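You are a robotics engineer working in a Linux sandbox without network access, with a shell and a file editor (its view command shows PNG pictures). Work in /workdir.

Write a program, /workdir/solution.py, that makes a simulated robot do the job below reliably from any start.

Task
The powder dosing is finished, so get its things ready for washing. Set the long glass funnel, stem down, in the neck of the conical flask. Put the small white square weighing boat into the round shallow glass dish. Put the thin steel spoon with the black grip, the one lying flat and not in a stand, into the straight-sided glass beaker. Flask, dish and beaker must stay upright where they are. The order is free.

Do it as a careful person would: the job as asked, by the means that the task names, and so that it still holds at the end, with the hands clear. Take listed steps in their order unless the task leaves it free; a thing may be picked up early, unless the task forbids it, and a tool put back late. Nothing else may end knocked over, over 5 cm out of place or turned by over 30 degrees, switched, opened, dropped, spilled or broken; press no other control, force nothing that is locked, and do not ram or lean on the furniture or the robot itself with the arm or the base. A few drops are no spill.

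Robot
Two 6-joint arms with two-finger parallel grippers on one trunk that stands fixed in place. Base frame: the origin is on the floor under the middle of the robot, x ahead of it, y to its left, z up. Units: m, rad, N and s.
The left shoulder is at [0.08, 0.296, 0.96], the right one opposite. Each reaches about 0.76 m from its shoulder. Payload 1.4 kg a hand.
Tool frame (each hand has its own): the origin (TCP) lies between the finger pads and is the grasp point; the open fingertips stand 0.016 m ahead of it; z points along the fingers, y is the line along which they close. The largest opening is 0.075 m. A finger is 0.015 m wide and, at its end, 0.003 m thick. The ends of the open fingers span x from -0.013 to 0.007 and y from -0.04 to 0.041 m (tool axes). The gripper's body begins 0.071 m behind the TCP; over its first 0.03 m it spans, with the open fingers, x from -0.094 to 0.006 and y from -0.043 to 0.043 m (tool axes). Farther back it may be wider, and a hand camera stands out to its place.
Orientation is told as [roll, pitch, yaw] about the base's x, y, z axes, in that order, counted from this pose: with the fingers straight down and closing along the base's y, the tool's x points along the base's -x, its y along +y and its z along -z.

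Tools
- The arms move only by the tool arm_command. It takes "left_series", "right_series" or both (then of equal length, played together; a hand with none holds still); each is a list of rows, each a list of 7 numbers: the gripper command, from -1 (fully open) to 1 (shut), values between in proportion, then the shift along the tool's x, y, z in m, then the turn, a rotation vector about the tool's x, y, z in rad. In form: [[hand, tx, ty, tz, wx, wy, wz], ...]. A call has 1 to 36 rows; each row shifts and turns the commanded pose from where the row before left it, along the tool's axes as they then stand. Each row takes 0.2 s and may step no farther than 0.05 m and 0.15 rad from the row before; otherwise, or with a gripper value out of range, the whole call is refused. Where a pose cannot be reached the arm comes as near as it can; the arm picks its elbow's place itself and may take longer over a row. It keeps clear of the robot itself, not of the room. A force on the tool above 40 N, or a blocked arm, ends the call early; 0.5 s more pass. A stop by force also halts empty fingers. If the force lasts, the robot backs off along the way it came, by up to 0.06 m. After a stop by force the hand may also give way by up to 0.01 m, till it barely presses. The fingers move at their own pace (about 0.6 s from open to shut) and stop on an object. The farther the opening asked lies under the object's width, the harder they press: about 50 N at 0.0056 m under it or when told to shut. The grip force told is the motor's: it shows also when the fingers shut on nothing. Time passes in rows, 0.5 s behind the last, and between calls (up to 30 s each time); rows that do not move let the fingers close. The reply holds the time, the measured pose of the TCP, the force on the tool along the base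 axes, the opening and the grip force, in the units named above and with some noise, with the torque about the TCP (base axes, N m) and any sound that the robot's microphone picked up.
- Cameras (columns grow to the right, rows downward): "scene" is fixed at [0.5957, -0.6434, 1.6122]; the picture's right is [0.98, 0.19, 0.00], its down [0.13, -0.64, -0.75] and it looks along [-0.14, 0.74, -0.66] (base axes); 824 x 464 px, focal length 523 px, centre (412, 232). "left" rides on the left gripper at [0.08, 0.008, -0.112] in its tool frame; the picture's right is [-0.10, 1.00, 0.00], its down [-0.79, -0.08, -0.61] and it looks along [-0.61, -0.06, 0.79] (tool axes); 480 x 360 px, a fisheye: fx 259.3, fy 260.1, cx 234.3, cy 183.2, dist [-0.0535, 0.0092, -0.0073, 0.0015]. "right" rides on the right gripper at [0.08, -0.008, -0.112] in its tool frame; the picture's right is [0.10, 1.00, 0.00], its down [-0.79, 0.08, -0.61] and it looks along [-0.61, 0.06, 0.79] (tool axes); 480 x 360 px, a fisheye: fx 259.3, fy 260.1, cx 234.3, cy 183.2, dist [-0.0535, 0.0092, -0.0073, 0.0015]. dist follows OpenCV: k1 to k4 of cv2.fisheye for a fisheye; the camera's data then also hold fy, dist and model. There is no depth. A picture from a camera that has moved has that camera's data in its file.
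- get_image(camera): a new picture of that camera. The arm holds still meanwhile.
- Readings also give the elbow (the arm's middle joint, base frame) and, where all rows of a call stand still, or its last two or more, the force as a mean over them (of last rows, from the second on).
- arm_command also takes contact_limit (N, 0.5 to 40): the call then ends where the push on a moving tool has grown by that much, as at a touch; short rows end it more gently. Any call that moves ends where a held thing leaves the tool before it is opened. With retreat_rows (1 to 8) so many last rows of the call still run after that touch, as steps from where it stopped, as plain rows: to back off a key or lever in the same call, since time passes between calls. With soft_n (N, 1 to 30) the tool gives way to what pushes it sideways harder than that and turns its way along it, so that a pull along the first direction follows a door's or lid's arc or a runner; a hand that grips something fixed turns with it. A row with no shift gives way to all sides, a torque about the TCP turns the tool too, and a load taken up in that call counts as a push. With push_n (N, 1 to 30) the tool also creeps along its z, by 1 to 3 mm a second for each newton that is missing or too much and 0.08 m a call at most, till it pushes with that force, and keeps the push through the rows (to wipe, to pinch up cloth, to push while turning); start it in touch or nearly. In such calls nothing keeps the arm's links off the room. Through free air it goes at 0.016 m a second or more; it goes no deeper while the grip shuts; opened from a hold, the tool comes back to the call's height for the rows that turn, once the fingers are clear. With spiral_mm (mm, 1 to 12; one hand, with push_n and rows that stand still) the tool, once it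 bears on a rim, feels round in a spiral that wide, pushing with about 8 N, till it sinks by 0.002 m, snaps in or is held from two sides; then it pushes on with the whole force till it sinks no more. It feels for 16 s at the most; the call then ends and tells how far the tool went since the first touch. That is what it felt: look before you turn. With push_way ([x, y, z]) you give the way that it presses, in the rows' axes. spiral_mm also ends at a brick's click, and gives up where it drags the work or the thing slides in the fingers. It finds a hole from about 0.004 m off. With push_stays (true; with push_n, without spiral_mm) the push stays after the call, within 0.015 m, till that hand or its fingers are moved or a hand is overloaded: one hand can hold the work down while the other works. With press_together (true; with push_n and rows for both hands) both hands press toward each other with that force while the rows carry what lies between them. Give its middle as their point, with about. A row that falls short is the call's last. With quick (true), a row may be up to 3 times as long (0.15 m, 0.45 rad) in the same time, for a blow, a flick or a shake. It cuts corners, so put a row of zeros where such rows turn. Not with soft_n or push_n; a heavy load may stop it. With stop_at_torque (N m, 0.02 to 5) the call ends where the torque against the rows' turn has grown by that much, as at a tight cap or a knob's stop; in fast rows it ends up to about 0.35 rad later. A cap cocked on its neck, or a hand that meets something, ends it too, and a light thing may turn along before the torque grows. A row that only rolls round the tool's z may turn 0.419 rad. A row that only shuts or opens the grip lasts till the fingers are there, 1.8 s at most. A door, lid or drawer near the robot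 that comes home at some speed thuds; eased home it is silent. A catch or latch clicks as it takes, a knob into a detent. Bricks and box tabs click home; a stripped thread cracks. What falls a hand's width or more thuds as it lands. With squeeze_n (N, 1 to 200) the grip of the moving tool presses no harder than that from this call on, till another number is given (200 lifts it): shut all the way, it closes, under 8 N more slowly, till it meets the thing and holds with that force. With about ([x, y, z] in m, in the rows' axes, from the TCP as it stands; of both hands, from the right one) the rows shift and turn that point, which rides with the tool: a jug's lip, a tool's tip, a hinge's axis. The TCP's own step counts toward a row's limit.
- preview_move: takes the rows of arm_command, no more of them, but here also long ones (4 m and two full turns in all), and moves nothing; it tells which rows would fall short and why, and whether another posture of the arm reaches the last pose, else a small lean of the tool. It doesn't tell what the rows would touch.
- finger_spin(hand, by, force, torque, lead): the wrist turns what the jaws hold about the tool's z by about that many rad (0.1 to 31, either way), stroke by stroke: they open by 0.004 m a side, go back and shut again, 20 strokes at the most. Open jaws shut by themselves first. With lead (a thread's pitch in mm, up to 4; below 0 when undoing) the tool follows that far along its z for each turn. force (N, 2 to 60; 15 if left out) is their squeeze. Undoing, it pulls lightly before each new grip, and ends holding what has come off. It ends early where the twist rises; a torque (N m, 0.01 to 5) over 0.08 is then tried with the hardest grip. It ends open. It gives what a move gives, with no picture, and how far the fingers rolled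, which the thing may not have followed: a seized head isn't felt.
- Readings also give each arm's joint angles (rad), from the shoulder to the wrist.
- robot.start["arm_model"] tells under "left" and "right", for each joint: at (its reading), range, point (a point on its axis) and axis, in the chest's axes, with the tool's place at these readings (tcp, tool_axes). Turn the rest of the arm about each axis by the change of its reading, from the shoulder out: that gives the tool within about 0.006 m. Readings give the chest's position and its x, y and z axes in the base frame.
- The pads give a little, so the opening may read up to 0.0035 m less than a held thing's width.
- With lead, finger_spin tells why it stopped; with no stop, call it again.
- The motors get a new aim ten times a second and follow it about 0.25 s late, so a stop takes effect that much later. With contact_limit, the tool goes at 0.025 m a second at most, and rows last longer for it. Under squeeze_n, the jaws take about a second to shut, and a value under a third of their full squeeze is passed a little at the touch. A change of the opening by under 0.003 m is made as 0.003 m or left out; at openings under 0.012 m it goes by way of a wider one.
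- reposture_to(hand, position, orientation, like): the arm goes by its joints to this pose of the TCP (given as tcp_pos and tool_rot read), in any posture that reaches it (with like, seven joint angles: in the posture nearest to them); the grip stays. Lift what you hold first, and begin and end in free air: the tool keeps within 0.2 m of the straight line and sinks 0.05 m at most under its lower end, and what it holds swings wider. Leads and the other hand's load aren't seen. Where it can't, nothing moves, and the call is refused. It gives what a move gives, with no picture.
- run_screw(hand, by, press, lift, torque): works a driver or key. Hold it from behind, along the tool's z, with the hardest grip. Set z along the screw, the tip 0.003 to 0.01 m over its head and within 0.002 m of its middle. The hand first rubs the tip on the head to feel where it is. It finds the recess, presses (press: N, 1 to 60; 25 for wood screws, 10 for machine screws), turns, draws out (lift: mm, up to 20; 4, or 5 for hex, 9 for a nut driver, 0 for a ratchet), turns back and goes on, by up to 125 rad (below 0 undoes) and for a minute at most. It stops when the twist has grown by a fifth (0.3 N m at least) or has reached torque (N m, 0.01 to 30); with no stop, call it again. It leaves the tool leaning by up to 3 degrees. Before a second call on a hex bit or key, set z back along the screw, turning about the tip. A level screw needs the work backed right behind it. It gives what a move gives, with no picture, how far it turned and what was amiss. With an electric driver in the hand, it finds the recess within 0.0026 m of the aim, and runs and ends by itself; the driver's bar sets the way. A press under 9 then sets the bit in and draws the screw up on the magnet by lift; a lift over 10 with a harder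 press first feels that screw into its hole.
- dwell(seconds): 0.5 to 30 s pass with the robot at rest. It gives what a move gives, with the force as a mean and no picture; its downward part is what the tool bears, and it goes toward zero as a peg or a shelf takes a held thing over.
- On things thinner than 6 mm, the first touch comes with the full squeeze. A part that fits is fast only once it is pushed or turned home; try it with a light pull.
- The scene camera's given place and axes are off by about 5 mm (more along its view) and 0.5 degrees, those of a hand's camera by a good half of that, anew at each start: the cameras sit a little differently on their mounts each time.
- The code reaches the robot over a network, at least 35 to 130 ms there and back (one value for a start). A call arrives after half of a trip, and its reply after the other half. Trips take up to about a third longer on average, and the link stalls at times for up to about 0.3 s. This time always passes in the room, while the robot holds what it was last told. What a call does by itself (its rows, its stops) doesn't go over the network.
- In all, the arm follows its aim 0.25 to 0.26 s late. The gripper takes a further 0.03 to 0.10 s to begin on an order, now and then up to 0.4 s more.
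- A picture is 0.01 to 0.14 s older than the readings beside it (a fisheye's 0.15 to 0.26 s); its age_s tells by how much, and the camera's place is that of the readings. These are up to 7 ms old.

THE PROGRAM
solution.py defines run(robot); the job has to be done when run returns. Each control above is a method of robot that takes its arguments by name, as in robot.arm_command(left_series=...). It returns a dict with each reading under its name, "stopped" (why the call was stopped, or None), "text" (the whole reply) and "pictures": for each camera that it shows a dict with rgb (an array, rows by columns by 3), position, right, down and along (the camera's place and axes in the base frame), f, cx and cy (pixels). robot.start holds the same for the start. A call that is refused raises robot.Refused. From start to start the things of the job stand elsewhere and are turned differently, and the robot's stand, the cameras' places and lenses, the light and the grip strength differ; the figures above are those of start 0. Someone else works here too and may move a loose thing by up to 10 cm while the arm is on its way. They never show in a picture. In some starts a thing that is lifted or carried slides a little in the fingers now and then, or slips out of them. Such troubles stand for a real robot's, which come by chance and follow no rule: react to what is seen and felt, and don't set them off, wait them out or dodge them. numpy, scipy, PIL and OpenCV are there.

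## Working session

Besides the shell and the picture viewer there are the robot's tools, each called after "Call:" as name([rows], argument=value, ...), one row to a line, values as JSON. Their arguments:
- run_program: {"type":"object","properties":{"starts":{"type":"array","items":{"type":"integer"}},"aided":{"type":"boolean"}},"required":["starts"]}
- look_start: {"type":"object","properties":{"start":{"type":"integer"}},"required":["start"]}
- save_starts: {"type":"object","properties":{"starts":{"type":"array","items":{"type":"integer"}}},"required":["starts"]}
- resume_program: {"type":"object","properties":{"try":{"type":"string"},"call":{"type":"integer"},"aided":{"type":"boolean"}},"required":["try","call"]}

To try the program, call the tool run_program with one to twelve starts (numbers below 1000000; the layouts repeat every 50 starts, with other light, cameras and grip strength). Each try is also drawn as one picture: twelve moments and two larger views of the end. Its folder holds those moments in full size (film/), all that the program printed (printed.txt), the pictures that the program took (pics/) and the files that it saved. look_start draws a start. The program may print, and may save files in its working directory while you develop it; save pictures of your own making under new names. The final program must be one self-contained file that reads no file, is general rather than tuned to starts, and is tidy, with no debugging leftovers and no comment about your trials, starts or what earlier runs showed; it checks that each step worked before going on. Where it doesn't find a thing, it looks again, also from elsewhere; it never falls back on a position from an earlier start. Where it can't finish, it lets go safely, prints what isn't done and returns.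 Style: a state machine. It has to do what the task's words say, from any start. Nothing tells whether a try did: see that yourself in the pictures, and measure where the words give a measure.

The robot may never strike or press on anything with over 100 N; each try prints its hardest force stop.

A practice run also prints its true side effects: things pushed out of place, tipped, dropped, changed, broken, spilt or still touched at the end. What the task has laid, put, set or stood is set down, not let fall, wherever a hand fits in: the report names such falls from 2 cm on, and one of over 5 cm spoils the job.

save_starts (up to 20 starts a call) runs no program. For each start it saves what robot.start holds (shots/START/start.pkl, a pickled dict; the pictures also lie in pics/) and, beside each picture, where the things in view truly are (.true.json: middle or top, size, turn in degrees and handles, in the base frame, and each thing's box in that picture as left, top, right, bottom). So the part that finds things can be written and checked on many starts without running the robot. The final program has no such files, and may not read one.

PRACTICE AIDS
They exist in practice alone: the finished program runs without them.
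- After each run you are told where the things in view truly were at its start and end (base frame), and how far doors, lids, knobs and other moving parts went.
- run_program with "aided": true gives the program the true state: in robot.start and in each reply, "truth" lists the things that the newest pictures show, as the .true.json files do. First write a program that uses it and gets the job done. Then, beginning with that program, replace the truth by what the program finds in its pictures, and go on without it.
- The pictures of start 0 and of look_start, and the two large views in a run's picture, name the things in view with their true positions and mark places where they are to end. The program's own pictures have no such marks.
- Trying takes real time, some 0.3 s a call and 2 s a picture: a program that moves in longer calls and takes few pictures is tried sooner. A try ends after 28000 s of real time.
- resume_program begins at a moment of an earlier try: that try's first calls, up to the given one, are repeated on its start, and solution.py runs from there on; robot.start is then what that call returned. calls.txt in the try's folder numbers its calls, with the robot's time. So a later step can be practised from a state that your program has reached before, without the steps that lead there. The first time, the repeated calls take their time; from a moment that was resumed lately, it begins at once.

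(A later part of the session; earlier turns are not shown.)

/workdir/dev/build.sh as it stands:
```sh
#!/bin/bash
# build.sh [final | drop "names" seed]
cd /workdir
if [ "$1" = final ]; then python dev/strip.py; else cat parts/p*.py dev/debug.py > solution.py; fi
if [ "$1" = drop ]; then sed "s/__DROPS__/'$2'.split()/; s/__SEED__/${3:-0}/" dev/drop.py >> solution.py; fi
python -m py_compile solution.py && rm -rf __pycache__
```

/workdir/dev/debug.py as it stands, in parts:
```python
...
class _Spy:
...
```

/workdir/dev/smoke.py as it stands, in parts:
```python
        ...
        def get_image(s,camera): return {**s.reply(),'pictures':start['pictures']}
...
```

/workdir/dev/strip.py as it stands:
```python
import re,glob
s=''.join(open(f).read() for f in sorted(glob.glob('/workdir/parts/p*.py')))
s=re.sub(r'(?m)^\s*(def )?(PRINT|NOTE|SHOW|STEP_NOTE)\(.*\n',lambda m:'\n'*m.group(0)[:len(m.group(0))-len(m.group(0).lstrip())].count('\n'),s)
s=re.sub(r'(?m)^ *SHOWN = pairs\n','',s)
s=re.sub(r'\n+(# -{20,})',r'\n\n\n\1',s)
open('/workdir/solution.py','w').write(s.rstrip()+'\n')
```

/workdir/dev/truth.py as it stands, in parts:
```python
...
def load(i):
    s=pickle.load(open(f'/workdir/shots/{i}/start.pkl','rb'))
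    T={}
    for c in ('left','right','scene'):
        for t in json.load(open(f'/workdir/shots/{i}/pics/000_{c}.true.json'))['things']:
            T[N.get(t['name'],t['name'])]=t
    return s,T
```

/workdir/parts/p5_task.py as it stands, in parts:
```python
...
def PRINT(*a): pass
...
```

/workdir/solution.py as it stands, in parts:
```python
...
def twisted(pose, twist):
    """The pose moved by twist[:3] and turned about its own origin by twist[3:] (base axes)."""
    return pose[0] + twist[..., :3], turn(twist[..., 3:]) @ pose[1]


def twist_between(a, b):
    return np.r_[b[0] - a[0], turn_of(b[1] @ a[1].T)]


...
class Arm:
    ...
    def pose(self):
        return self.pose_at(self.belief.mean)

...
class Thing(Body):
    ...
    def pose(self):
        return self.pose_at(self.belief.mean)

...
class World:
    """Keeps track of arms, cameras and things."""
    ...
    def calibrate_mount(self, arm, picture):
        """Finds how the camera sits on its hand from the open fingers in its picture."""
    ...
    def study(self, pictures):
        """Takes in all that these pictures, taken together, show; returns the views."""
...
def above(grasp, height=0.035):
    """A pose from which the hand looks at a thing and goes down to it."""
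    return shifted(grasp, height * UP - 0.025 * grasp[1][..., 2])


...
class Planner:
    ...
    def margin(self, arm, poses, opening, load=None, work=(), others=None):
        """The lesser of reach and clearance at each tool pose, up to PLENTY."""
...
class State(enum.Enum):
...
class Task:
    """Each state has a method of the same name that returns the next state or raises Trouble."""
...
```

Call:
run_program(starts=[45,46,47,48,49], aided=false)

```text
start 45: the program ran to its end; ended at 272 s after 165 calls; force stops 0; side effects: none; picture: runs/048_start45/film.png
truly, at the start (base frame, m): glass funnel middle [0.545, 0.0, 0.934], turned 180.0 degrees; conical flask middle [0.755, -0.054, 0.982], turned 172.0 degrees; white weighing boat middle [0.445, 0.218, 0.915], turned -60.0 degrees; petri dish middle [0.557, 0.119, 0.917], turned -15.0 degrees; powder spoon middle [0.51, -0.2, 0.924], turned -179.0 degrees; lab beaker middle [0.689, -0.257, 0.957], turned -101.0 degrees; balance power key middle [0.727, 0.245, 0.959], slid to -0.0 (shut 0.0, open 0.002)
truly, at the end (base frame, m): glass funnel middle [0.754, -0.051, 1.029], turned 142.0 degrees; conical flask middle [0.755, -0.052, 0.982], turned 172.0 degrees; white weighing boat middle [0.56, 0.116, 0.919], turned -19.0 degrees; petri dish middle [0.557, 0.119, 0.917], turned -15.0 degrees; powder spoon middle [0.688, -0.26, 0.971], turned -136.0 degrees; lab beaker middle [0.689, -0.257, 0.957], turned -101.0 degrees; balance front door middle [0.692, 0.42, 1.099], slid to 0.0 (shut 0.0, open 0.16)
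truly, parts that move: balance power key slides from 0 (shut) to 2 (open) mm: -0 at the start, -0 to -0 on the way, -0 at the end; balance front door slides from 0 (shut) to 160 (open) mm: 0 at the start, 0 to 0 on the way, 0 at the end; balance tare key slides from 0 (shut) to 2 (open) mm: -0 at the start, -0 to -0 on the way, -0 at the end; balance calibrate key slides from 0 (shut) to 2 (open) mm: -0 at the start, -0 to -0 on the way, -0 at the end; weighing pan slides from 0 (shut) to 3 (open) mm: 0 at the start, 0 to 0 on the way, 0 at the end; balance print key slides from 0 (shut) to 2 (open) mm: -0 at the start, -0 to -0 on the way, -0 at the end; balance far door slides from 0 (shut) to 160 (open) mm: 0 at the start, 0 to 0 on the way, 0 at the end; acrylic cabinet door turns from 0 (shut) to 100 (open) degrees: 0 at the start, 0 to 0 on the way, 0 at the end
Could not take hold of the thing: the boat is not between the fingers
Could not bring the thing over its vessel: the left arm stopped: stopped in row 5 (left hand): the held thing left the tool; the commanded pose is now the measured one
The boat is in the dish.
The spoon is in the beaker.
The funnel is in the flask.

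start 46: the program ran to its end; ended at 237 s after 134 calls; force stops 0; side effects: none; picture: runs/048_start46/film.png
truly, at the start (base frame, m): glass funnel middle [0.495, 0.05, 0.934], turned 180.0 degrees; conical flask middle [0.583, -0.058, 0.982], turned 85.0 degrees; white weighing boat middle [0.486, 0.27, 0.915], turned 52.0 degrees; petri dish middle [0.417, 0.163, 0.917], turned -168.0 degrees; powder spoon middle [0.46, -0.15, 0.924], turned -179.0 degrees; lab beaker middle [0.59, -0.215, 0.957], turned -7.0 degrees; balance power key middle [0.677, 0.295, 0.959], slid to -0.0 (shut 0.0, open 0.002); balance front door middle [0.642, 0.47, 1.099], slid to 0.0 (shut 0.0, open 0.16)
truly, at the end (base frame, m): glass funnel middle [0.582, -0.059, 1.029], turned 163.0 degrees; conical flask middle [0.583, -0.058, 0.982], turned 85.0 degrees; white weighing boat middle [0.417, 0.164, 0.919], turned 69.0 degrees; petri dish middle [0.417, 0.163, 0.917], turned -168.0 degrees; powder spoon middle [0.59, -0.216, 0.972], turned -140.0 degrees; lab beaker middle [0.59, -0.215, 0.957], turned -7.0 degrees; balance front door middle [0.642, 0.47, 1.099], slid to 0.0 (shut 0.0, open 0.16); acrylic cabinet door middle [0.708, -0.332, 1.163], turned to 0.0 degrees (shut 0.0, open 100.0)
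truly, parts that move: balance power key slides from 0 (shut) to 2 (open) mm: -0 at the start, -0 to -0 on the way, -0 at the end; balance front door slides from 0 (shut) to 160 (open) mm: 0 at the start, 0 to 0 on the way, 0 at the end; acrylic cabinet door turns from 0 (shut) to 100 (open) degrees: 0 at the start, 0 to 0 on the way, 0 at the end; weighing pan slides from 0 (shut) to 3 (open) mm: 0 at the start, 0 to 0 on the way, 0 at the end; balance far door slides from 0 (shut) to 160 (open) mm: 0 at the start, 0 to 0 on the way, 0 at the end; balance tare key slides from 0 (shut) to 2 (open) mm: -0 at the start, -0 to -0 on the way, -0 at the end; balance calibrate key slides from 0 (shut) to 2 (open) mm: -0 at the start, -0 to -0 on the way, -0 at the end; lower acrylic tray slides from 0 (shut) to 170 (open) mm: 0 at the start, 0 to 0 on the way, 0 at the end
Could not take hold of the thing: the boat is not between the fingers
The boat is in the dish.
The spoon is in the beaker.
The funnel is in the flask.

start 47: the program ran to its end; ended at 210 s after 118 calls; force stops 0; side effects: none; picture: runs/048_start47/film.png
truly, at the start (base frame, m): glass funnel middle [0.495, 0.0, 0.934], turned 180.0 degrees; conical flask middle [0.666, -0.1, 0.982], turned 0.0 degrees; white weighing boat middle [0.488, 0.313, 0.915], turned -8.0 degrees; petri dish middle [0.5, 0.116, 0.917], turned 66.0 degrees; powder spoon middle [0.46, -0.2, 0.924], turned -179.0 degrees; lab beaker middle [0.535, -0.323, 0.957], turned -126.0 degrees; balance front door middle [0.642, 0.42, 1.099], slid to 0.0 (shut 0.0, open 0.16); balance power key middle [0.677, 0.245, 0.959], slid to -0.0 (shut 0.0, open 0.002); balance tare key middle [0.717, 0.245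, 0.959], slid to -0.0 (shut 0.0, open 0.002); analytical balance middle [0.737, 0.392, 1.072], turned -90.0 degrees
truly, at the end (base frame, m): glass funnel middle [0.666, -0.099, 1.029], turned 150.0 degrees; conical flask middle [0.666, -0.101, 0.982], turned 0.0 degrees; white weighing boat middle [0.5, 0.115, 0.919], turned -22.0 degrees; petri dish middle [0.5, 0.116, 0.917], turned 66.0 degrees; powder spoon middle [0.532, -0.321, 0.972], turned -178.0 degrees; lab beaker middle [0.535, -0.323, 0.957], turned -126.0 degrees; balance front door middle [0.642, 0.42, 1.099], slid to 0.0 (shut 0.0, open 0.16); balance power key middle [0.677, 0.245, 0.959], slid to -0.0 (shut 0.0, open 0.002); acrylic cabinet door middle [0.708, -0.382, 1.163], turned to 0.0 degrees (shut 0.0, open 100.0)
truly, parts that move: balance front door slides from 0 (shut) to 160 (open) mm: 0 at the start, 0 to 0 on the way, 0 at the end; balance power key slides from 0 (shut) to 2 (open) mm: -0 at the start, -0 to -0 on the way, -0 at the end; balance tare key slides from 0 (shut) to 2 (open) mm: -0 at the start, -0 to -0 on the way, -0 at the end; acrylic cabinet door turns from 0 (shut) to 100 (open) degrees: 0 at the start, 0 to 0 on the way, 0 at the end; weighing pan slides from 0 (shut) to 3 (open) mm: 0 at the start, 0 to 0 on the way, 0 at the end; balance far door slides from 0 (shut) to 160 (open) mm: 0 at the start, 0 to 0 on the way, 0 at the end; balance calibrate key slides from 0 (shut) to 2 (open) mm: -0 at the start, -0 to -0 on the way, -0 at the end; balance print key slides from 0 (shut) to 2 (open) mm: -0 at the start, -0 to -0 on the way, -0 at the end
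The boat is in the dish.
The spoon is in the beaker.
The funnel is in the flask.

start 48: the program ran to its end; ended at 213 s after 127 calls; force stops 0; side effects: none; picture: runs/048_start48/film.png
truly, at the start (base frame, m): glass funnel middle [0.545, 0.0, 0.934], turned 180.0 degrees; conical flask middle [0.744, -0.041, 0.982], turned 52.0 degrees; white weighing boat middle [0.506, 0.282, 0.915], turned -58.0 degrees; petri dish middle [0.578, 0.145, 0.917], turned -67.0 degrees; powder spoon middle [0.51, -0.2, 0.924], turned -179.0 degrees; lab beaker middle [0.645, -0.288, 0.957], turned -145.0 degrees; balance power key middle [0.727, 0.245, 0.959], slid to -0.0 (shut 0.0, open 0.002)
truly, at the end (base frame, m): glass funnel middle [0.74, -0.045, 1.029], turned 139.0 degrees; conical flask middle [0.741, -0.045, 0.982], turned 52.0 degrees; white weighing boat middle [0.579, 0.144, 0.919], turned -107.0 degrees; petri dish middle [0.578, 0.145, 0.917], turned -67.0 degrees; powder spoon middle [0.643, -0.287, 0.971], turned 180.0 degrees; lab beaker middle [0.645, -0.288, 0.957], turned -145.0 degrees; balance front door middle [0.692, 0.42, 1.099], slid to 0.0 (shut 0.0, open 0.16)
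truly, parts that move: balance power key slides from 0 (shut) to 2 (open) mm: -0 at the start, -0 to -0 on the way, -0 at the end; balance front door slides from 0 (shut) to 160 (open) mm: 0 at the start, 0 to 0 on the way, 0 at the end; balance tare key slides from 0 (shut) to 2 (open) mm: -0 at the start, -0 to -0 on the way, -0 at the end; balance calibrate key slides from 0 (shut) to 2 (open) mm: -0 at the start, -0 to -0 on the way, -0 at the end; weighing pan slides from 0 (shut) to 3 (open) mm: 0 at the start, 0 to 0 on the way, 0 at the end; balance print key slides from 0 (shut) to 2 (open) mm: -0 at the start, -0 to -0 on the way, -0 at the end; acrylic cabinet door turns from 0 (shut) to 100 (open) degrees: 0 at the start, 0 to 0 on the way, 0 at the end; lower acrylic tray slides from 0 (shut) to 170 (open) mm: 0 at the start, 0 to 0 on the way, 0 at the end
The boat is in the dish.
The spoon is in the beaker.
The funnel is in the flask.

start 49: the program ran to its end; ended at 900 s after 438 calls; force stops 0; side effects: beaker tipped; beaker was pushed out of place; picture: runs/048_start49/film.png
truly, at the start (base frame, m): glass funnel middle [0.495, 0.05, 0.934], turned 180.0 degrees; conical flask middle [0.623, -0.121, 0.982], turned 178.0 degrees; white weighing boat middle [0.496, 0.191, 0.915], turned 89.0 degrees; petri dish middle [0.656, 0.153, 0.917], turned 91.0 degrees; powder spoon middle [0.46, -0.15, 0.924], turned -179.0 degrees; lab beaker middle [0.535, -0.241, 0.957], turned -124.0 degrees; balance power key middle [0.677, 0.295, 0.959], slid to -0.0 (shut 0.0, open 0.002); balance front door middle [0.642, 0.47, 1.099], slid to 0.0 (shut 0.0, open 0.16)
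truly, at the end (base frame, m): glass funnel middle [0.616, -0.122, 1.032], turned 142.0 degrees; conical flask middle [0.623, -0.121, 0.982], turned 178.0 degrees; white weighing boat middle [0.658, 0.149, 0.919], turned -162.0 degrees; petri dish middle [0.656, 0.153, 0.917], turned 91.0 degrees; powder spoon middle [0.443, -0.201, 0.924], turned 60.0 degrees; lab beaker middle [0.539, -0.258, 0.944], turned -63.0 degrees; balance front door middle [0.642, 0.47, 1.099], slid to 0.0 (shut 0.0, open 0.16); balance power key middle [0.677, 0.295, 0.959], slid to -0.0 (shut 0.0, open 0.002); acrylic cabinet door middle [0.708, -0.332, 1.163], turned to -0.0 degrees (shut 0.0, open 100.0)
truly, parts that move: balance power key slides from 0 (shut) to 2 (open) mm: -0 at the start, -0 to -0 on the way, -0 at the end; balance front door slides from 0 (shut) to 160 (open) mm: 0 at the start, 0 to 0 on the way, 0 at the end; acrylic cabinet door turns from 0 (shut) to 100 (open) degrees: 0 at the start, 0 to 0 on the way, -0 at the end; weighing pan slides from 0 (shut) to 3 (open) mm: 0 at the start, 0 to 0 on the way, 0 at the end; balance far door slides from 0 (shut) to 160 (open) mm: 0 at the start, 0 to 0 on the way, 0 at the end; lower acrylic tray slides from 0 (shut) to 170 (open) mm: 0 at the start, 0 to 0 on the way, 0 at the end; middle acrylic tray slides from 0 (shut) to 170 (open) mm: 0 at the start, 0 to 0 on the way, 0 at the end; top acrylic tray slides from 0 (shut) to 170 (open) mm: 0 at the start, 0 to 0 on the way, 0 at the end
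Could not bring the thing over its vessel: the left arm stopped: stopped in row 11 (left hand): the held thing left the tool; the commanded pose is now the measured one
Could not bring the thing over its vessel: the right arm stopped: stopped in row 21 (right hand): the held thing left the tool; the commanded pose is now the measured one
Could not bring the hand over the thing: the spoon does not show under the hand
Could not line the thing up with the vessel's mouth: the beaker does not show
Could not line the thing up with the vessel's mouth: the beaker does not show
Could not line the thing up with the vessel's mouth: the beaker does not show
Could not line the thing up with the vessel's mouth: the beaker does not show
Could not line the thing up with the vessel's mouth: the beaker does not show
Could not line the thing up with the vessel's mouth: the beaker does not show
Could not line the thing up with the vessel's mouth: the beaker does not show
Could not line the thing up with the vessel's mouth: the beaker does not show
Could not line the thing up with the vessel's mouth: the beaker does not show
Could not line the thing up with the vessel's mouth: the beaker does not show
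Could not line the thing up with the vessel's mouth: the beaker does not show
Could not line the thing up with the vessel's mouth: the beaker does not show
Could not pick the next thing, the hand and the grip: no way to take the spoon as things show
Could not pick the next thing, the hand and the grip: no way to take the spoon as things show
The boat is in the dish.
NOT DONE: the spoon has not been seen in the beaker.
The funnel is in the flask.
```

View /workdir/runs/048_start49/film.png

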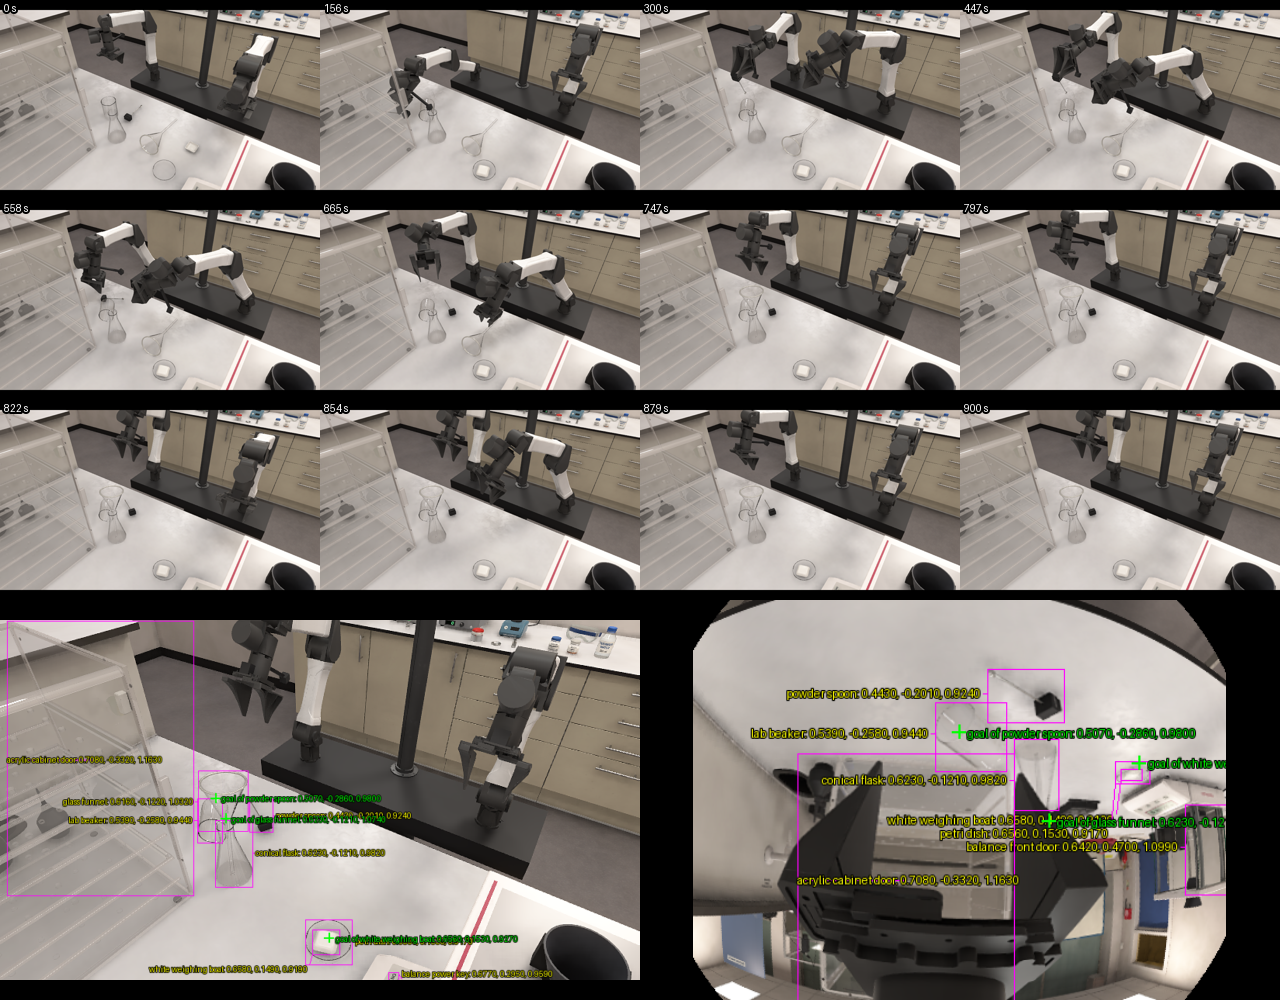

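```bash
cd /workdir; cp solution.py /workdir/solution_final_v1.py; ls runs/048_start49; ls runs/048_start49/pics | head -90 | tr '\n' ' '; head -140 runs/048_start49/calls.txt | tr '\n' ';'
```

```text
calls.txt
film
film.png
pics
printed.txt
solution.py
000_left.json 000_left.png 000_right.json 000_right.png 000_scene.json 000_scene.png 004_scene.json 004_scene.png 005_left.json 005_left.png 006_right.json 006_right.png 007_scene.json 007_scene.png 009_scene.json 009_scene.png 010_left.json 010_left.png 011_scene.json 011_scene.png 012_left.json 012_left.png 015_scene.json 015_scene.png 016_left.json 016_left.png 018_left.json 018_left.png 021_left.json 021_left.png 035_scene.json 035_scene.png 036_left.json 036_left.png 037_right.json 037_right.png 038_scene.json 038_scene.png 041_left.json 041_left.png 045_scene.json 045_scene.png 046_right.json 046_right.png 048_right.json 048_right.png 051_right.json 051_right.png 066_scene.json 066_scene.png 067_left.json 067_left.png 068_right.json 068_right.png 074_scene.json 074_scene.png 075_right.json 075_right.png 079_scene.json 079_scene.png 080_left.json 080_left.png 081_right.json 081_right.png 086_scene.json 086_scene.png 087_right.json 087_right.png 089_right.json 089_right.png 091_right.json 091_right.png 099_scene.json 099_scene.png 100_left.json 100_left.png 107_scene.json 107_scene.png 108_left.json 108_left.png 109_right.json 109_right.png 113_scene.json 113_scene.png 115_left.json 115_left.png 119_scene.json 119_scene.png 120_right.json 120_right.png 1 5.7 s arm_command;2 9.7 s arm_command;3 9.8 s get_image;4 9.9 s get_image;5 10.0 s get_image;6 11.7 s get_image;7 15.5 s arm_command;8 15.6 s get_image;9 15.7 s get_image;10 16.6 s get_image;11 16.8 s get_image;12 18.6 s arm_command;13 20.2 s arm_command;14 20.3 s get_image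;15 20.4 s get_image;16 23.3 s arm_command;17 23.4 s get_image;18 25.6 s arm_command;19 25.7 s get_image;20 27.9 s arm_command;21 31.7 s arm_command;22 33.9 s arm_command;23 37.5 s arm_command;24 39.7 s arm_command;25 41.1 s arm_command;26 43.7 s arm_command;27 48.4 s arm_command;28 49.6 s arm_command;29 49.7 s get_image;30 49.8 s get_image;31 49.9 s get_image;32 55.0 s get_image;33 60.4 s arm_command;34 60.5 s get_image;35 62.0 s arm_command;36 66.3 s arm_command;37 66.4 s get_image;38 66.5 s get_image;39 70.1 s arm_command;40 70.2 s get_image;41 72.8 s arm_command;42 72.9 s get_image;43 75.4 s arm_command;44 76.8 s arm_command;45 80.0 s arm_command;46 82.4 s arm_command;47 88.0 s arm_command;48 90.2 s arm_command;49 91.4 s arm_command;50 95.8 s arm_command;51 99.9 s arm_command;52 101.1 s arm_command;53 101.2 s get_image;54 101.3 s get_image;55 101.4 s get_image;56 114.0 s arm_command;57 117.6 s arm_command;58 120.0 s arm_command;59 120.1 s get_image;60 120.2 s get_image;61 126.9 s arm_command;62 128.3 s arm_command;63 128.4 s get_image;64 128.5 s get_image;65 128.6 s get_image;66 134.0 s arm_command;67 137.6 s arm_command;68 140.1 s arm_command;69 140.2 s get_image;70 140.2 s get_image;71 143.1 s arm_command;72 143.2 s get_image;73 145.5 s arm_command;74 145.6 s get_image;75 148.3 s arm_command;76 149.7 s arm_command;77 151.1 s arm_command;78 154.1 s arm_command;79 156.3 s arm_command;80 156.4 s get_image;81 156.5 s get_image;82 164.1 s arm_command;83 166.5 s arm_command;84 167.9 s arm_command;85 169.1 s arm_command;86 172.3 s arm_command;87 172.4 s get_image;88 172.5 s get_image;89 172.6 s get_image;90 186.3 s arm_command;91 187.5 s arm_command;92 187.6 s get_image;93 194.0 s arm_command;94 194.1 s get_image;95 196.5 s arm_command;96 201.8 s arm_command;97 201.9 s get_image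;98 202.0 s get_image;99 205.0 s get_image;100 205.1 s get_image;101 211.7 s arm_command;102 217.1 s arm_command;103 218.3 s arm_command;104 218.5 s get_image;105 225.0 s arm_command;106 225.1 s get_image;107 227.6 s arm_command;108 233.0 s arm_command;109 233.1 s get_image;110 233.2 s get_image;111 236.2 s arm_command;112 236.2 s get_image;113 238.3 s arm_command;114 238.4 s get_image;115 240.2 s arm_command;116 243.4 s arm_command;117 245.8 s arm_command;118 251.0 s arm_command;119 256.0 s arm_command;120 256.1 s get_image;121 256.2 s get_image;122 256.3 s get_image;123 258.3 s get_image;124 258.4 s get_image;125 258.5 s get_image;126 262.7 s arm_command;127 268.3 s arm_command;128 270.8 s arm_command;129 276.5 s arm_command;130 276.6 s get_image;131 276.7 s get_image;132 276.8 s get_image;133 278.9 s get_image;134 279.0 s get_image;135 279.1 s get_image;136 283.4 s arm_command;137 289.0 s arm_command;138 292.7 s arm_command;139 297.4 s arm_command;140 297.5 s get_image;
```

```bash
cd /workdir/runs/048_start49; python - <<'E'
import cv2,numpy as np,json
names=['045_scene','066_scene','074_scene','079_scene','086_scene','099_scene','107_scene','113_scene']
ims=[]
for n in names:
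    a=cv2.imread(f'pics/{n}.png')[60:380,130:470];a=cv2.resize(a,None,fx=1.4,fy=1.4,interpolation=cv2.INTER_CUBIC);cv2.putText(a,n,(5,22),0,.8,(0,0,255),2);ims.append(a)
cv2.imwrite('/tmp/a.png',np.vstack([np.hstack(ims[:4]),np.hstack(ims[4:])]))
E
cat pics/099_scene.json | head -c 600
```

```text
{"position": [1.0471, 0.3933, 1.6262], "right": [-0.5562, 0.8311, 0.0], "down": [0.5151, 0.3448, -0.7847], "along": [-0.6521, -0.4365, -0.6198], "f": 533.7, "cx": 412.0, "cy": 232.0, "age_s": 0.019}
```

View /tmp/a.png

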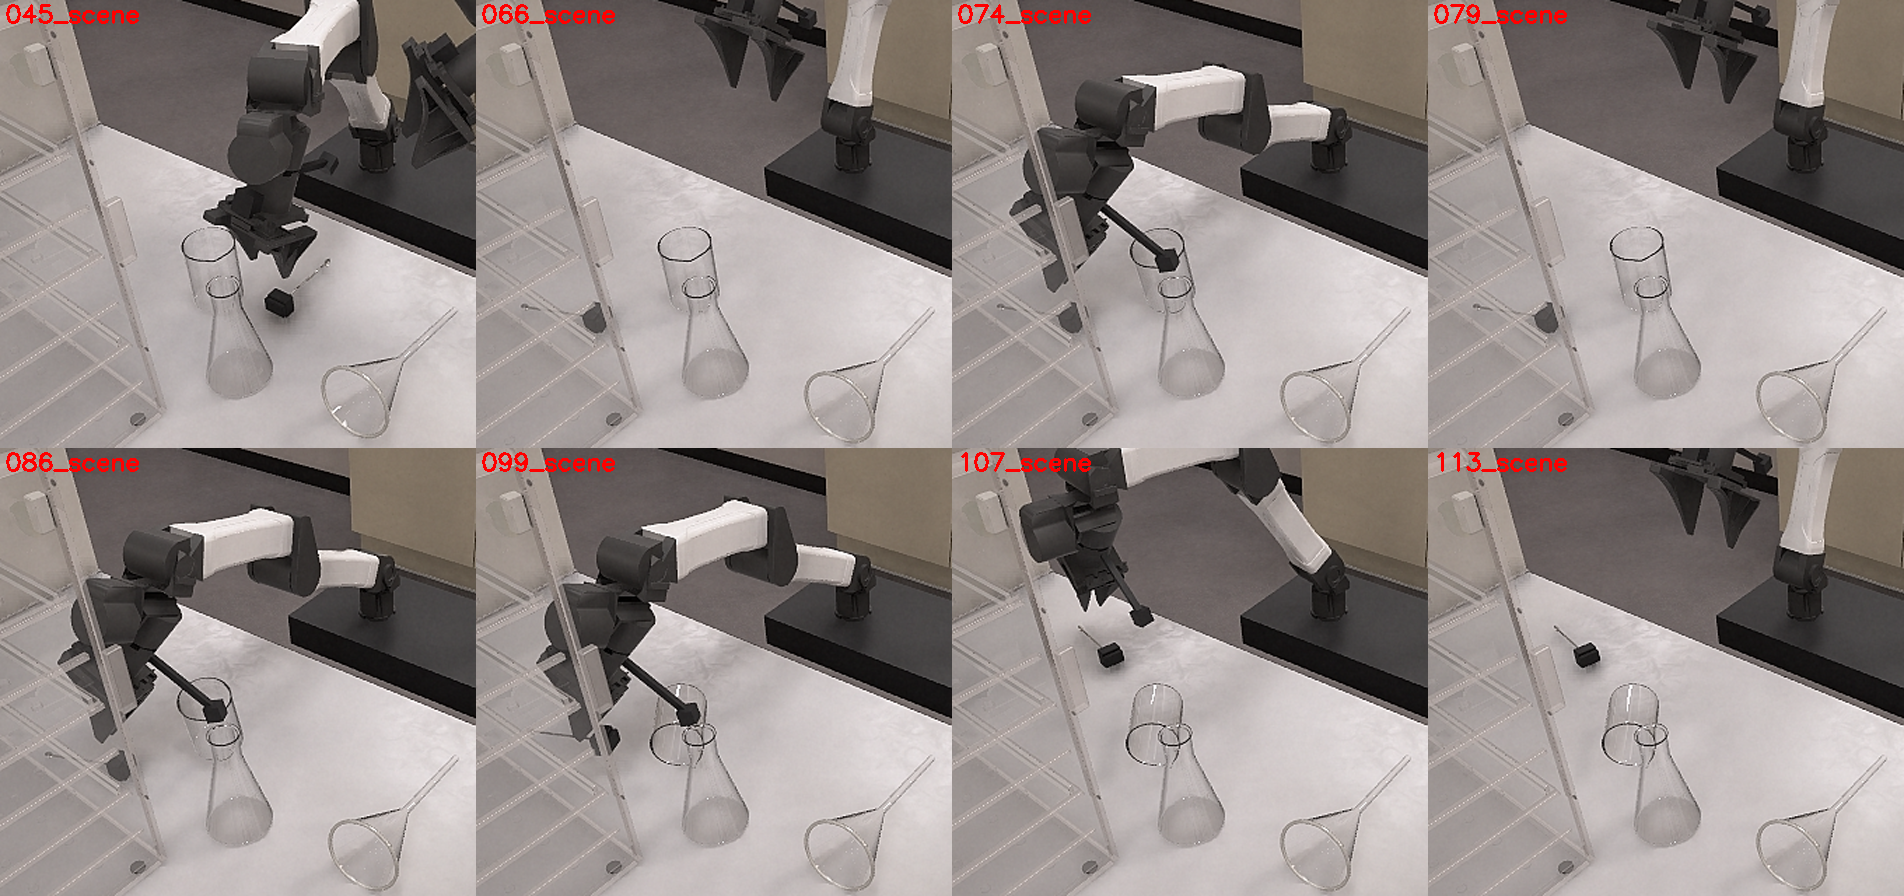

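```bash
cd /workdir/runs/048_start49; python - <<'E'
import cv2,numpy as np,json
names=['087_right','089_right','091_right','100_left','108_left','109_right']
ims=[]
for n in names:
    a=cv2.imread(f'pics/{n}.png');a=cv2.resize(a,None,fx=1.3,fy=1.3,interpolation=cv2.INTER_CUBIC);cv2.putText(a,n,(5,22),0,.8,(0,0,255),2);ims.append(a)
    j=json.load(open(f'pics/{n}.json'));print(n,j['position'],j['right'],j['down'],j['along'])
cv2.imwrite('/tmp/a.png',np.vstack([np.hstack(ims[:3]),np.hstack(ims[3:])]))
E
ls film
```

```text
087_right [0.5814, -0.2054, 1.0215] [0.8648, 0.4143, 0.2837] [-0.1617, -0.3051, 0.9386] [0.4754, -0.8575, -0.1968]
089_right [0.59, -0.2181, 1.0018] [0.8624, 0.4249, 0.275] [-0.1711, -0.2666, 0.9485] [0.4764, -0.865, -0.1573]
091_right [0.5917, -0.2245, 0.9704] [0.8711, 0.4203, 0.2541] [-0.1487, -0.2674, 0.9521] [0.4682, -0.867, -0.1703]
100_left [0.1755, 0.3133, 1.1668] [0.0818, 0.9955, 0.0475] [0.2555, -0.0671, 0.9644] [0.9634, -0.0668, -0.2599]
108_left [0.1753, 0.3133, 1.1667] [0.0819, 0.9955, 0.0474] [0.2557, -0.067, 0.9644] [0.9633, -0.067, -0.2601]
109_right [0.4693, -0.3463, 1.0552] [0.9795, -0.1985, 0.0346] [-0.0762, -0.2056, 0.9756] [-0.1865, -0.9583, -0.2166]
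00_0s.png
01_156s.png
02_300s.png
03_447s.png
04_558s.png
05_665s.png
06_747s.png
07_797s.png
08_822s.png
09_854s.png
10_879s.png
11_900s.png
```

View /tmp/a.png

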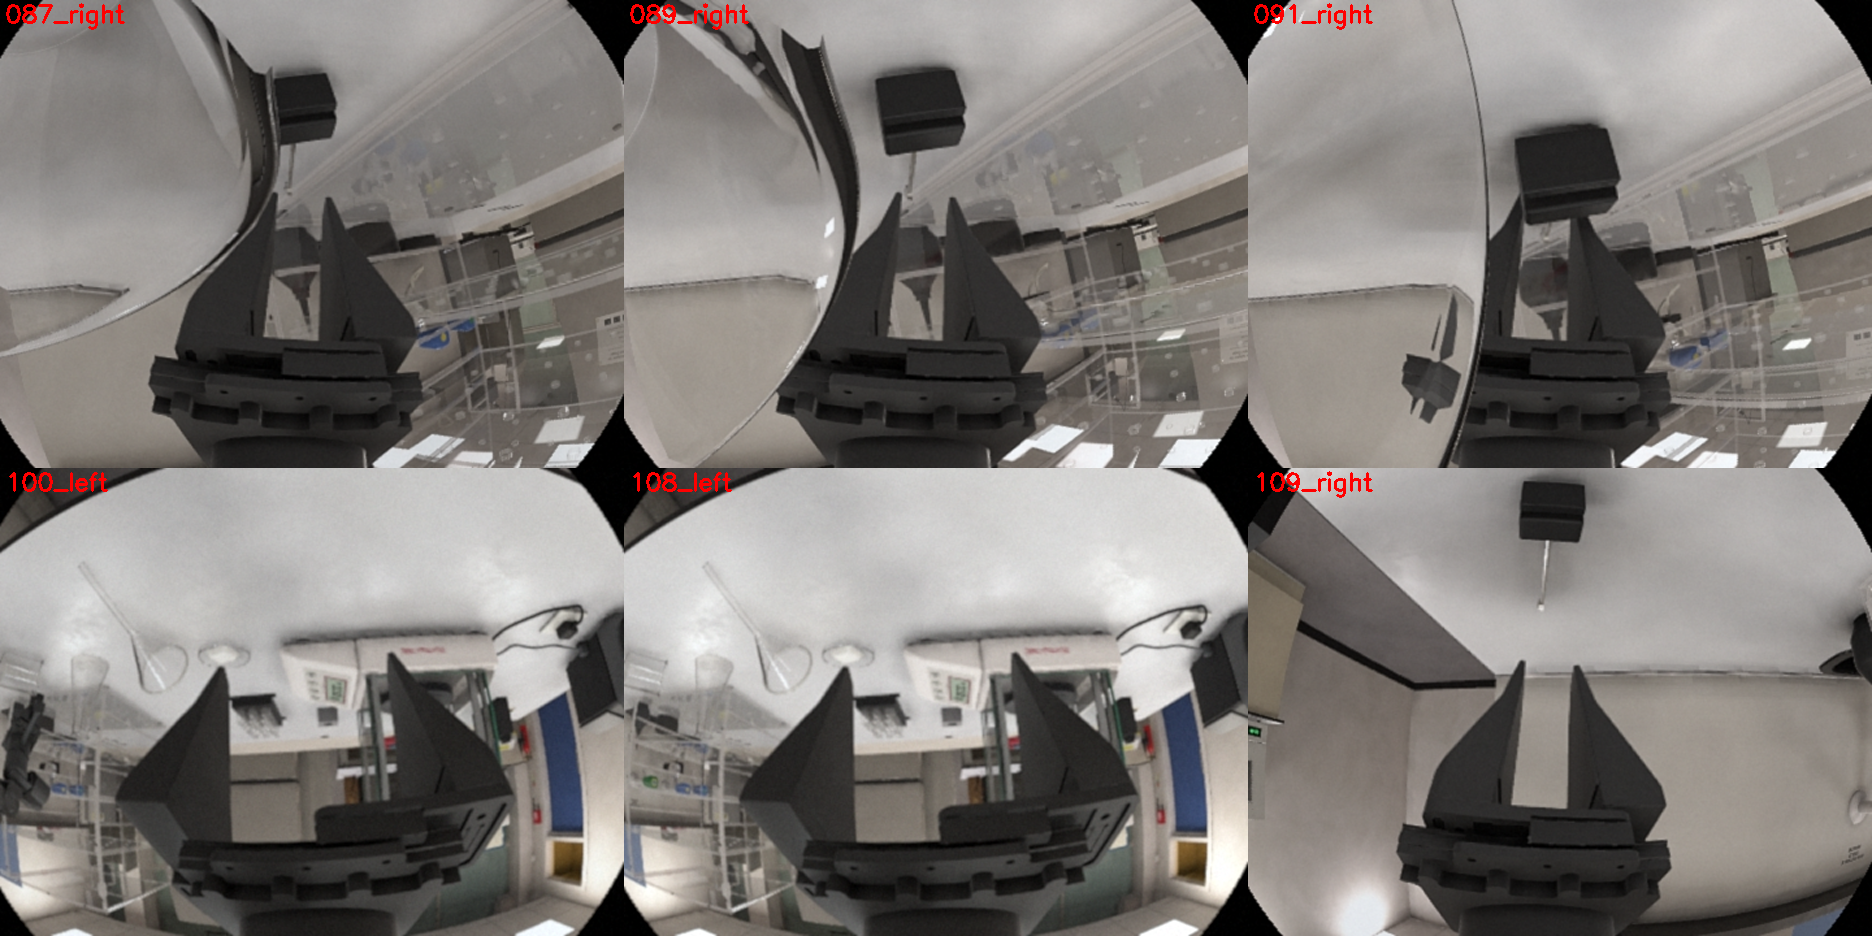

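```bash
cd /workdir; cat dev/resume.py; echo ------; cat dev/resume2.py; echo -----; cat dev/drop.py; ls dev
```

```text
# ---- practice only: begins at a survey of a resumed try, with the funnel fallen
_spy_init=_Spy.__init__
def _resumed(s,r):
    _spy_init(s,r);pics={}
    for c in ('scene','left','right'):
        x=r.get_image(camera=c);pics[c]=x['pictures'][c]
    s.start={**r.start,'pictures':pics}
_Spy.__init__=_resumed
def _raise(self):
    W=self.world;P=self.robot.start['pictures']
    for n in ('boat','spoon'): W.things[n].sought=False;self.done.add(n)
    W.things['funnel'].fallen=True
    for arm in W.arms.values(): W.calibrate_mount(arm,P[arm.hand])
    find=World.find;World.find=lambda s,v,t: None if t.name in('boat','spoon') else find(s,v,t)
    return State.SURVEY
Task.do_raise=_raise
------

# ---- practice only: begins at a survey of a resumed try, with the boat fallen
_spy_init=_Spy.__init__
def _resumed(s,r):
    _spy_init(s,r);pics={}
    for c in ('scene','left','right'):
        x=r.get_image(camera=c);pics[c]=x['pictures'][c]
    s.start={**r.start,'pictures':pics}
_Spy.__init__=_resumed
def _raise(self):
    W=self.world;P=self.robot.start['pictures']
    W.things['boat'].fallen=True
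    W.study({'scene':P['scene']})
    for arm in W.arms.values(): W.calibrate_mount(arm,P[arm.hand])
    return State.SURVEY
Task.do_raise=_raise
_prep=Task.do_prepare
Task.do_prepare=lambda s: _prep(s) if s.thing.name=='boat' else State.DONE
-----

# ---- practice only: lets things fall during their first carry, to exercise the recovery
DROPS=set(__DROPS__)
_ac=_Spy.arm_command
_sn=STEP_NOTE
def STEP_NOTE(task,state): _D['task']=task;_sn(task,state)
def _dropping(s,**k):
    t=_D.get('task');h='left' if 'left_series' in k else 'right';rows=k[h+'_series']
    if _D['state']=='CARRY' and t.thing.name in DROPS and t.arm.hand==h and len(rows)>6:
        DROPS.discard(t.thing.name);rng=np.random.default_rng(int(abs(s.start['pictures']['scene']['position'][0])*1e5)+len(DROPS)+__SEED__)
        n=int(rng.integers(1,max(2,int(len(rows)*(.3 if t.thing.name=='boat' else .5)))));o=1-2*(WIDTH[t.thing.name]+.012)/OPEN
        rows=rows[:n]+[[o]+r[1:] for r in rows[n:n+2]]+[[o]+[0.]*6]*2+[[1.]+[0.]*6]*8
        PRINT('DROP',t.thing.name,n)
        x=_ac(s,**{h+'_series':rows});x['stopped']='dropped on purpose';return x
    return _ac(s,**k)
_Spy.arm_command=_dropping
a.txt
a0.txt
a1.txt
armerr.pkl
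b.txt
build.sh
c.txt
debug.py
droop.py
drop.py
e1.py
e2.py
e3.py
e4.py
e5.py
e6.py
e7.py
e_.py
ed.py
fallen.pkl
held.pkl
k0.py
kin.py
lg.sh
lib.py
log.txt
m0.png
m1.png
mem.py
mont.py
ov0.py
q.py
replay.py
resume.py
resume2.py
rim.py
scenecal.pkl
sh.py
sm.py
smoke.py
strip.py
t1.py
t10.py
t11.py
t12.py
t13.py
t14.py
t15.py
t16.py
t2.py
t20.py
t21.py
t22.py
t23.py
t24.py
t24b.py
t25.py
t26.py
t27.py
t28.py
t29.py
t3.py
t30.py
t31.py
t32.py
t33.py
t34.py
t35.py
t4.py
t40.py
t41.py
t42.py
t43.py
t44.py
t45.py
t46.py
t47.py
t48.py
t49.py
t5.py
t50.py
t51.py
t52.py
t53.py
t54.py
t55.py
t56.py
t57.py
t58.py
t59.py
t6.py
t7.py
t8.py
t9.py
truth.py
unused.py
z.png
z0.png
z2.png
z8.png
```

```bash
cd /workdir; cat > dev/resume3.py <<'E'

# ---- practice only: begins at a survey of a resumed try, with the spoon fallen
_spy_init=_Spy.__init__
def _resumed(s,r):
    _spy_init(s,r);pics={}
    for c in ('scene','left','right'):
        x=r.get_image(camera=c);pics[c]=x['pictures'][c]
    s.start={**r.start,'pictures':pics}
_Spy.__init__=_resumed
def _raise(self):
    W=self.world;P=self.robot.start['pictures']
    W.things['spoon'].fallen=True;self.done.add('boat');W.things['boat'].sought=False
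    find=World.find;World.find=lambda s,v,t: None if t.name=='boat' else find(s,v,t)
    W.study({'scene':P['scene']})
    for arm in W.arms.values(): W.calibrate_mount(arm,P[arm.hand])
    return State.SURVEY
Task.do_raise=_raise
_prep=Task.do_prepare
Task.do_prepare=lambda s: _prep(s) if s.thing.name=='spoon' else State.DONE
_lift=Task.do_lift
def _l(s):
    a=s.arm;p=a.pose()
    for h in (.035,.02):
        line=twisted(p,np.linspace(0,1,9)[:,None]*twist_between(p,above(p,h)))
        PRINT('line',h,(1000*s.planner.margin(a,line,a.opening,None,(s.thing.name,))).round(1))
    s.driver.robot.get_image(camera='scene')
    r=_lift(s);s.driver.robot.get_image(camera='scene');return r
Task.do_lift=_l
E
dev/build.sh; cat dev/resume3.py >> solution.py; echo "Task.do_carry=lambda s: State.DONE" >> solution.py
```

```text
(no output)
```

Call:
resume_program(try="048_start49", call=52, aided=true)

```text
start 49: the program ran to its end; ended at 105 s after 6 calls; force stops 0; side effects: none; picture: runs/049_start49/film.png
truly, at the start (base frame, m): glass funnel middle [0.495, 0.05, 0.934], turned 180.0 degrees; conical flask middle [0.623, -0.121, 0.982], turned 178.0 degrees; white weighing boat middle [0.496, 0.191, 0.915], turned 89.0 degrees; petri dish middle [0.656, 0.153, 0.917], turned 91.0 degrees; powder spoon middle [0.46, -0.15, 0.924], turned -179.0 degrees; lab beaker middle [0.535, -0.241, 0.957], turned -124.0 degrees; balance power key middle [0.677, 0.295, 0.959], slid to -0.0 (shut 0.0, open 0.002); balance front door middle [0.642, 0.47, 1.099], slid to 0.0 (shut 0.0, open 0.16)
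truly, at the end (base frame, m): glass funnel middle [0.495, 0.056, 0.934], turned 124.0 degrees; conical flask middle [0.623, -0.121, 0.982], turned 178.0 degrees; white weighing boat middle [0.658, 0.149, 0.919], turned -162.0 degrees; petri dish middle [0.656, 0.153, 0.917], turned 91.0 degrees; powder spoon middle [0.665, -0.354, 0.924], turned 110.0 degrees; lab beaker middle [0.535, -0.241, 0.957], turned -124.0 degrees; balance front door middle [0.642, 0.47, 1.099], slid to 0.0 (shut 0.0, open 0.16); balance power key middle [0.677, 0.295, 0.959], slid to -0.0 (shut 0.0, open 0.002); acrylic cabinet door middle [0.708, -0.332, 1.163], turned to -0.0 degrees (shut 0.0, open 100.0)
truly, parts that move: balance power key slides from 0 (shut) to 2 (open) mm: -0 at the start, -0 to -0 on the way, -0 at the end; balance front door slides from 0 (shut) to 160 (open) mm: 0 at the start, 0 to 0 on the way, 0 at the end; acrylic cabinet door turns from 0 (shut) to 100 (open) degrees: 0 at the start, 0 to 0 on the way, -0 at the end; weighing pan slides from 0 (shut) to 3 (open) mm: 0 at the start, 0 to 0 on the way, 0 at the end; balance far door slides from 0 (shut) to 160 (open) mm: 0 at the start, 0 to 0 on the way, 0 at the end; lower acrylic tray slides from 0 (shut) to 170 (open) mm: 0 at the start, 0 to 0 on the way, 0 at the end; middle acrylic tray slides from 0 (shut) to 170 (open) mm: 0 at the start, 0 to 0 on the way, 0 at the end; top acrylic tray slides from 0 (shut) to 170 (open) mm: 0 at the start, 0 to 0 on the way, 0 at the end
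The boat is in the dish.
NOT DONE: the spoon has not been seen in the beaker.
NOT DONE: the funnel has not been seen in the flask.
```

```bash
cd /workdir; cut -c1-220 runs/049_start49/log.txt
```

```text
== RAISE call 0
    cand beaker scene 0.5 [ 0.541 -0.242] {'s': 0.28}
    cand funnel scene 0.57 [0.532 0.059] {'s': 0.36}
    cand flask scene 0.53 [ 0.634 -0.117] {'s': 0.29}
    cand dish scene 0.47 [0.664 0.155] {'s': 0.31}
v0 scene bea .50F,.28TAKEN,.50 fun .57F,.36TAKEN,.58 fla .53F,.29TAKEN,.51 dis .47F,.31TAKEN,.58 spo .36?,.33?,.35? |
== SURVEY call 0
    cand spoon scene 0.36 [ 0.655 -0.308] {'s': 0.14, 'l': 0.05, 'r': 0.18}
    cand spoon scene 0.33 [ 0.656 -0.305] {'s': 0.12, 'l': 0.05, 'r': 0.18}
    cand spoon scene 0.35 [ 0.662 -0.308] {'s': 0.09, 'l': -0.08, 'r': -0.08}
    cand spoon scene 0.35 [0.481 0.489] {'s': -0.03, 'l': -0.36}
    cand spoon left 0.44 [ 0.656 -0.312] {'l': 0.09, 's': -0.04, 'r': -0.05}
    cand spoon left 0.46 [ 0.653 -0.303] {'l': 0.08, 's': -0.03, 'r': -0.04}
    cand spoon left 0.41 [0.894 0.185] {'l': 0.02, 'r': -0.02}
    cand spoon left 0.3 [0.899 0.175] {'l': -0.07, 'r': -0.09}
    cand spoon right 0.56 [ 0.658 -0.308] {'r': 0.18, 's': 0.14, 'l': 0.05}
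    cand spoon right 0.56 [ 0.654 -0.308] {'r': 0.19, 's': 0.06, 'l': 0.05}
    cand spoon right 0.49 [ 0.652 -0.307] {'r': 0.11, 's': -0.07, 'l': -0.0}
    cand spoon right 0.36 [ 0.657 -0.308] {'r': -0.02, 's': -0.05, 'l': -0.06}
v1 scene bea .51 fun .58 fla .51 dis .59 spo .36?,.33?,.35?,.52 |
v2 left bea .29(.9),.23 fun .50 fla .33,.31 dis .47(.9) spo .44?,.46F,.41?,.30?,.44 |
v3 right bea .46 fun .49 fla .53(.5) dis .20,.11? spo .56F,.49F,.36?,.37TAKEN,.56 |
== CHOOSE call 3
spoon -inf None
relay -inf None None
funnel 0.0146 left
== PREPARE call 3
cpu 11 MB 317
```

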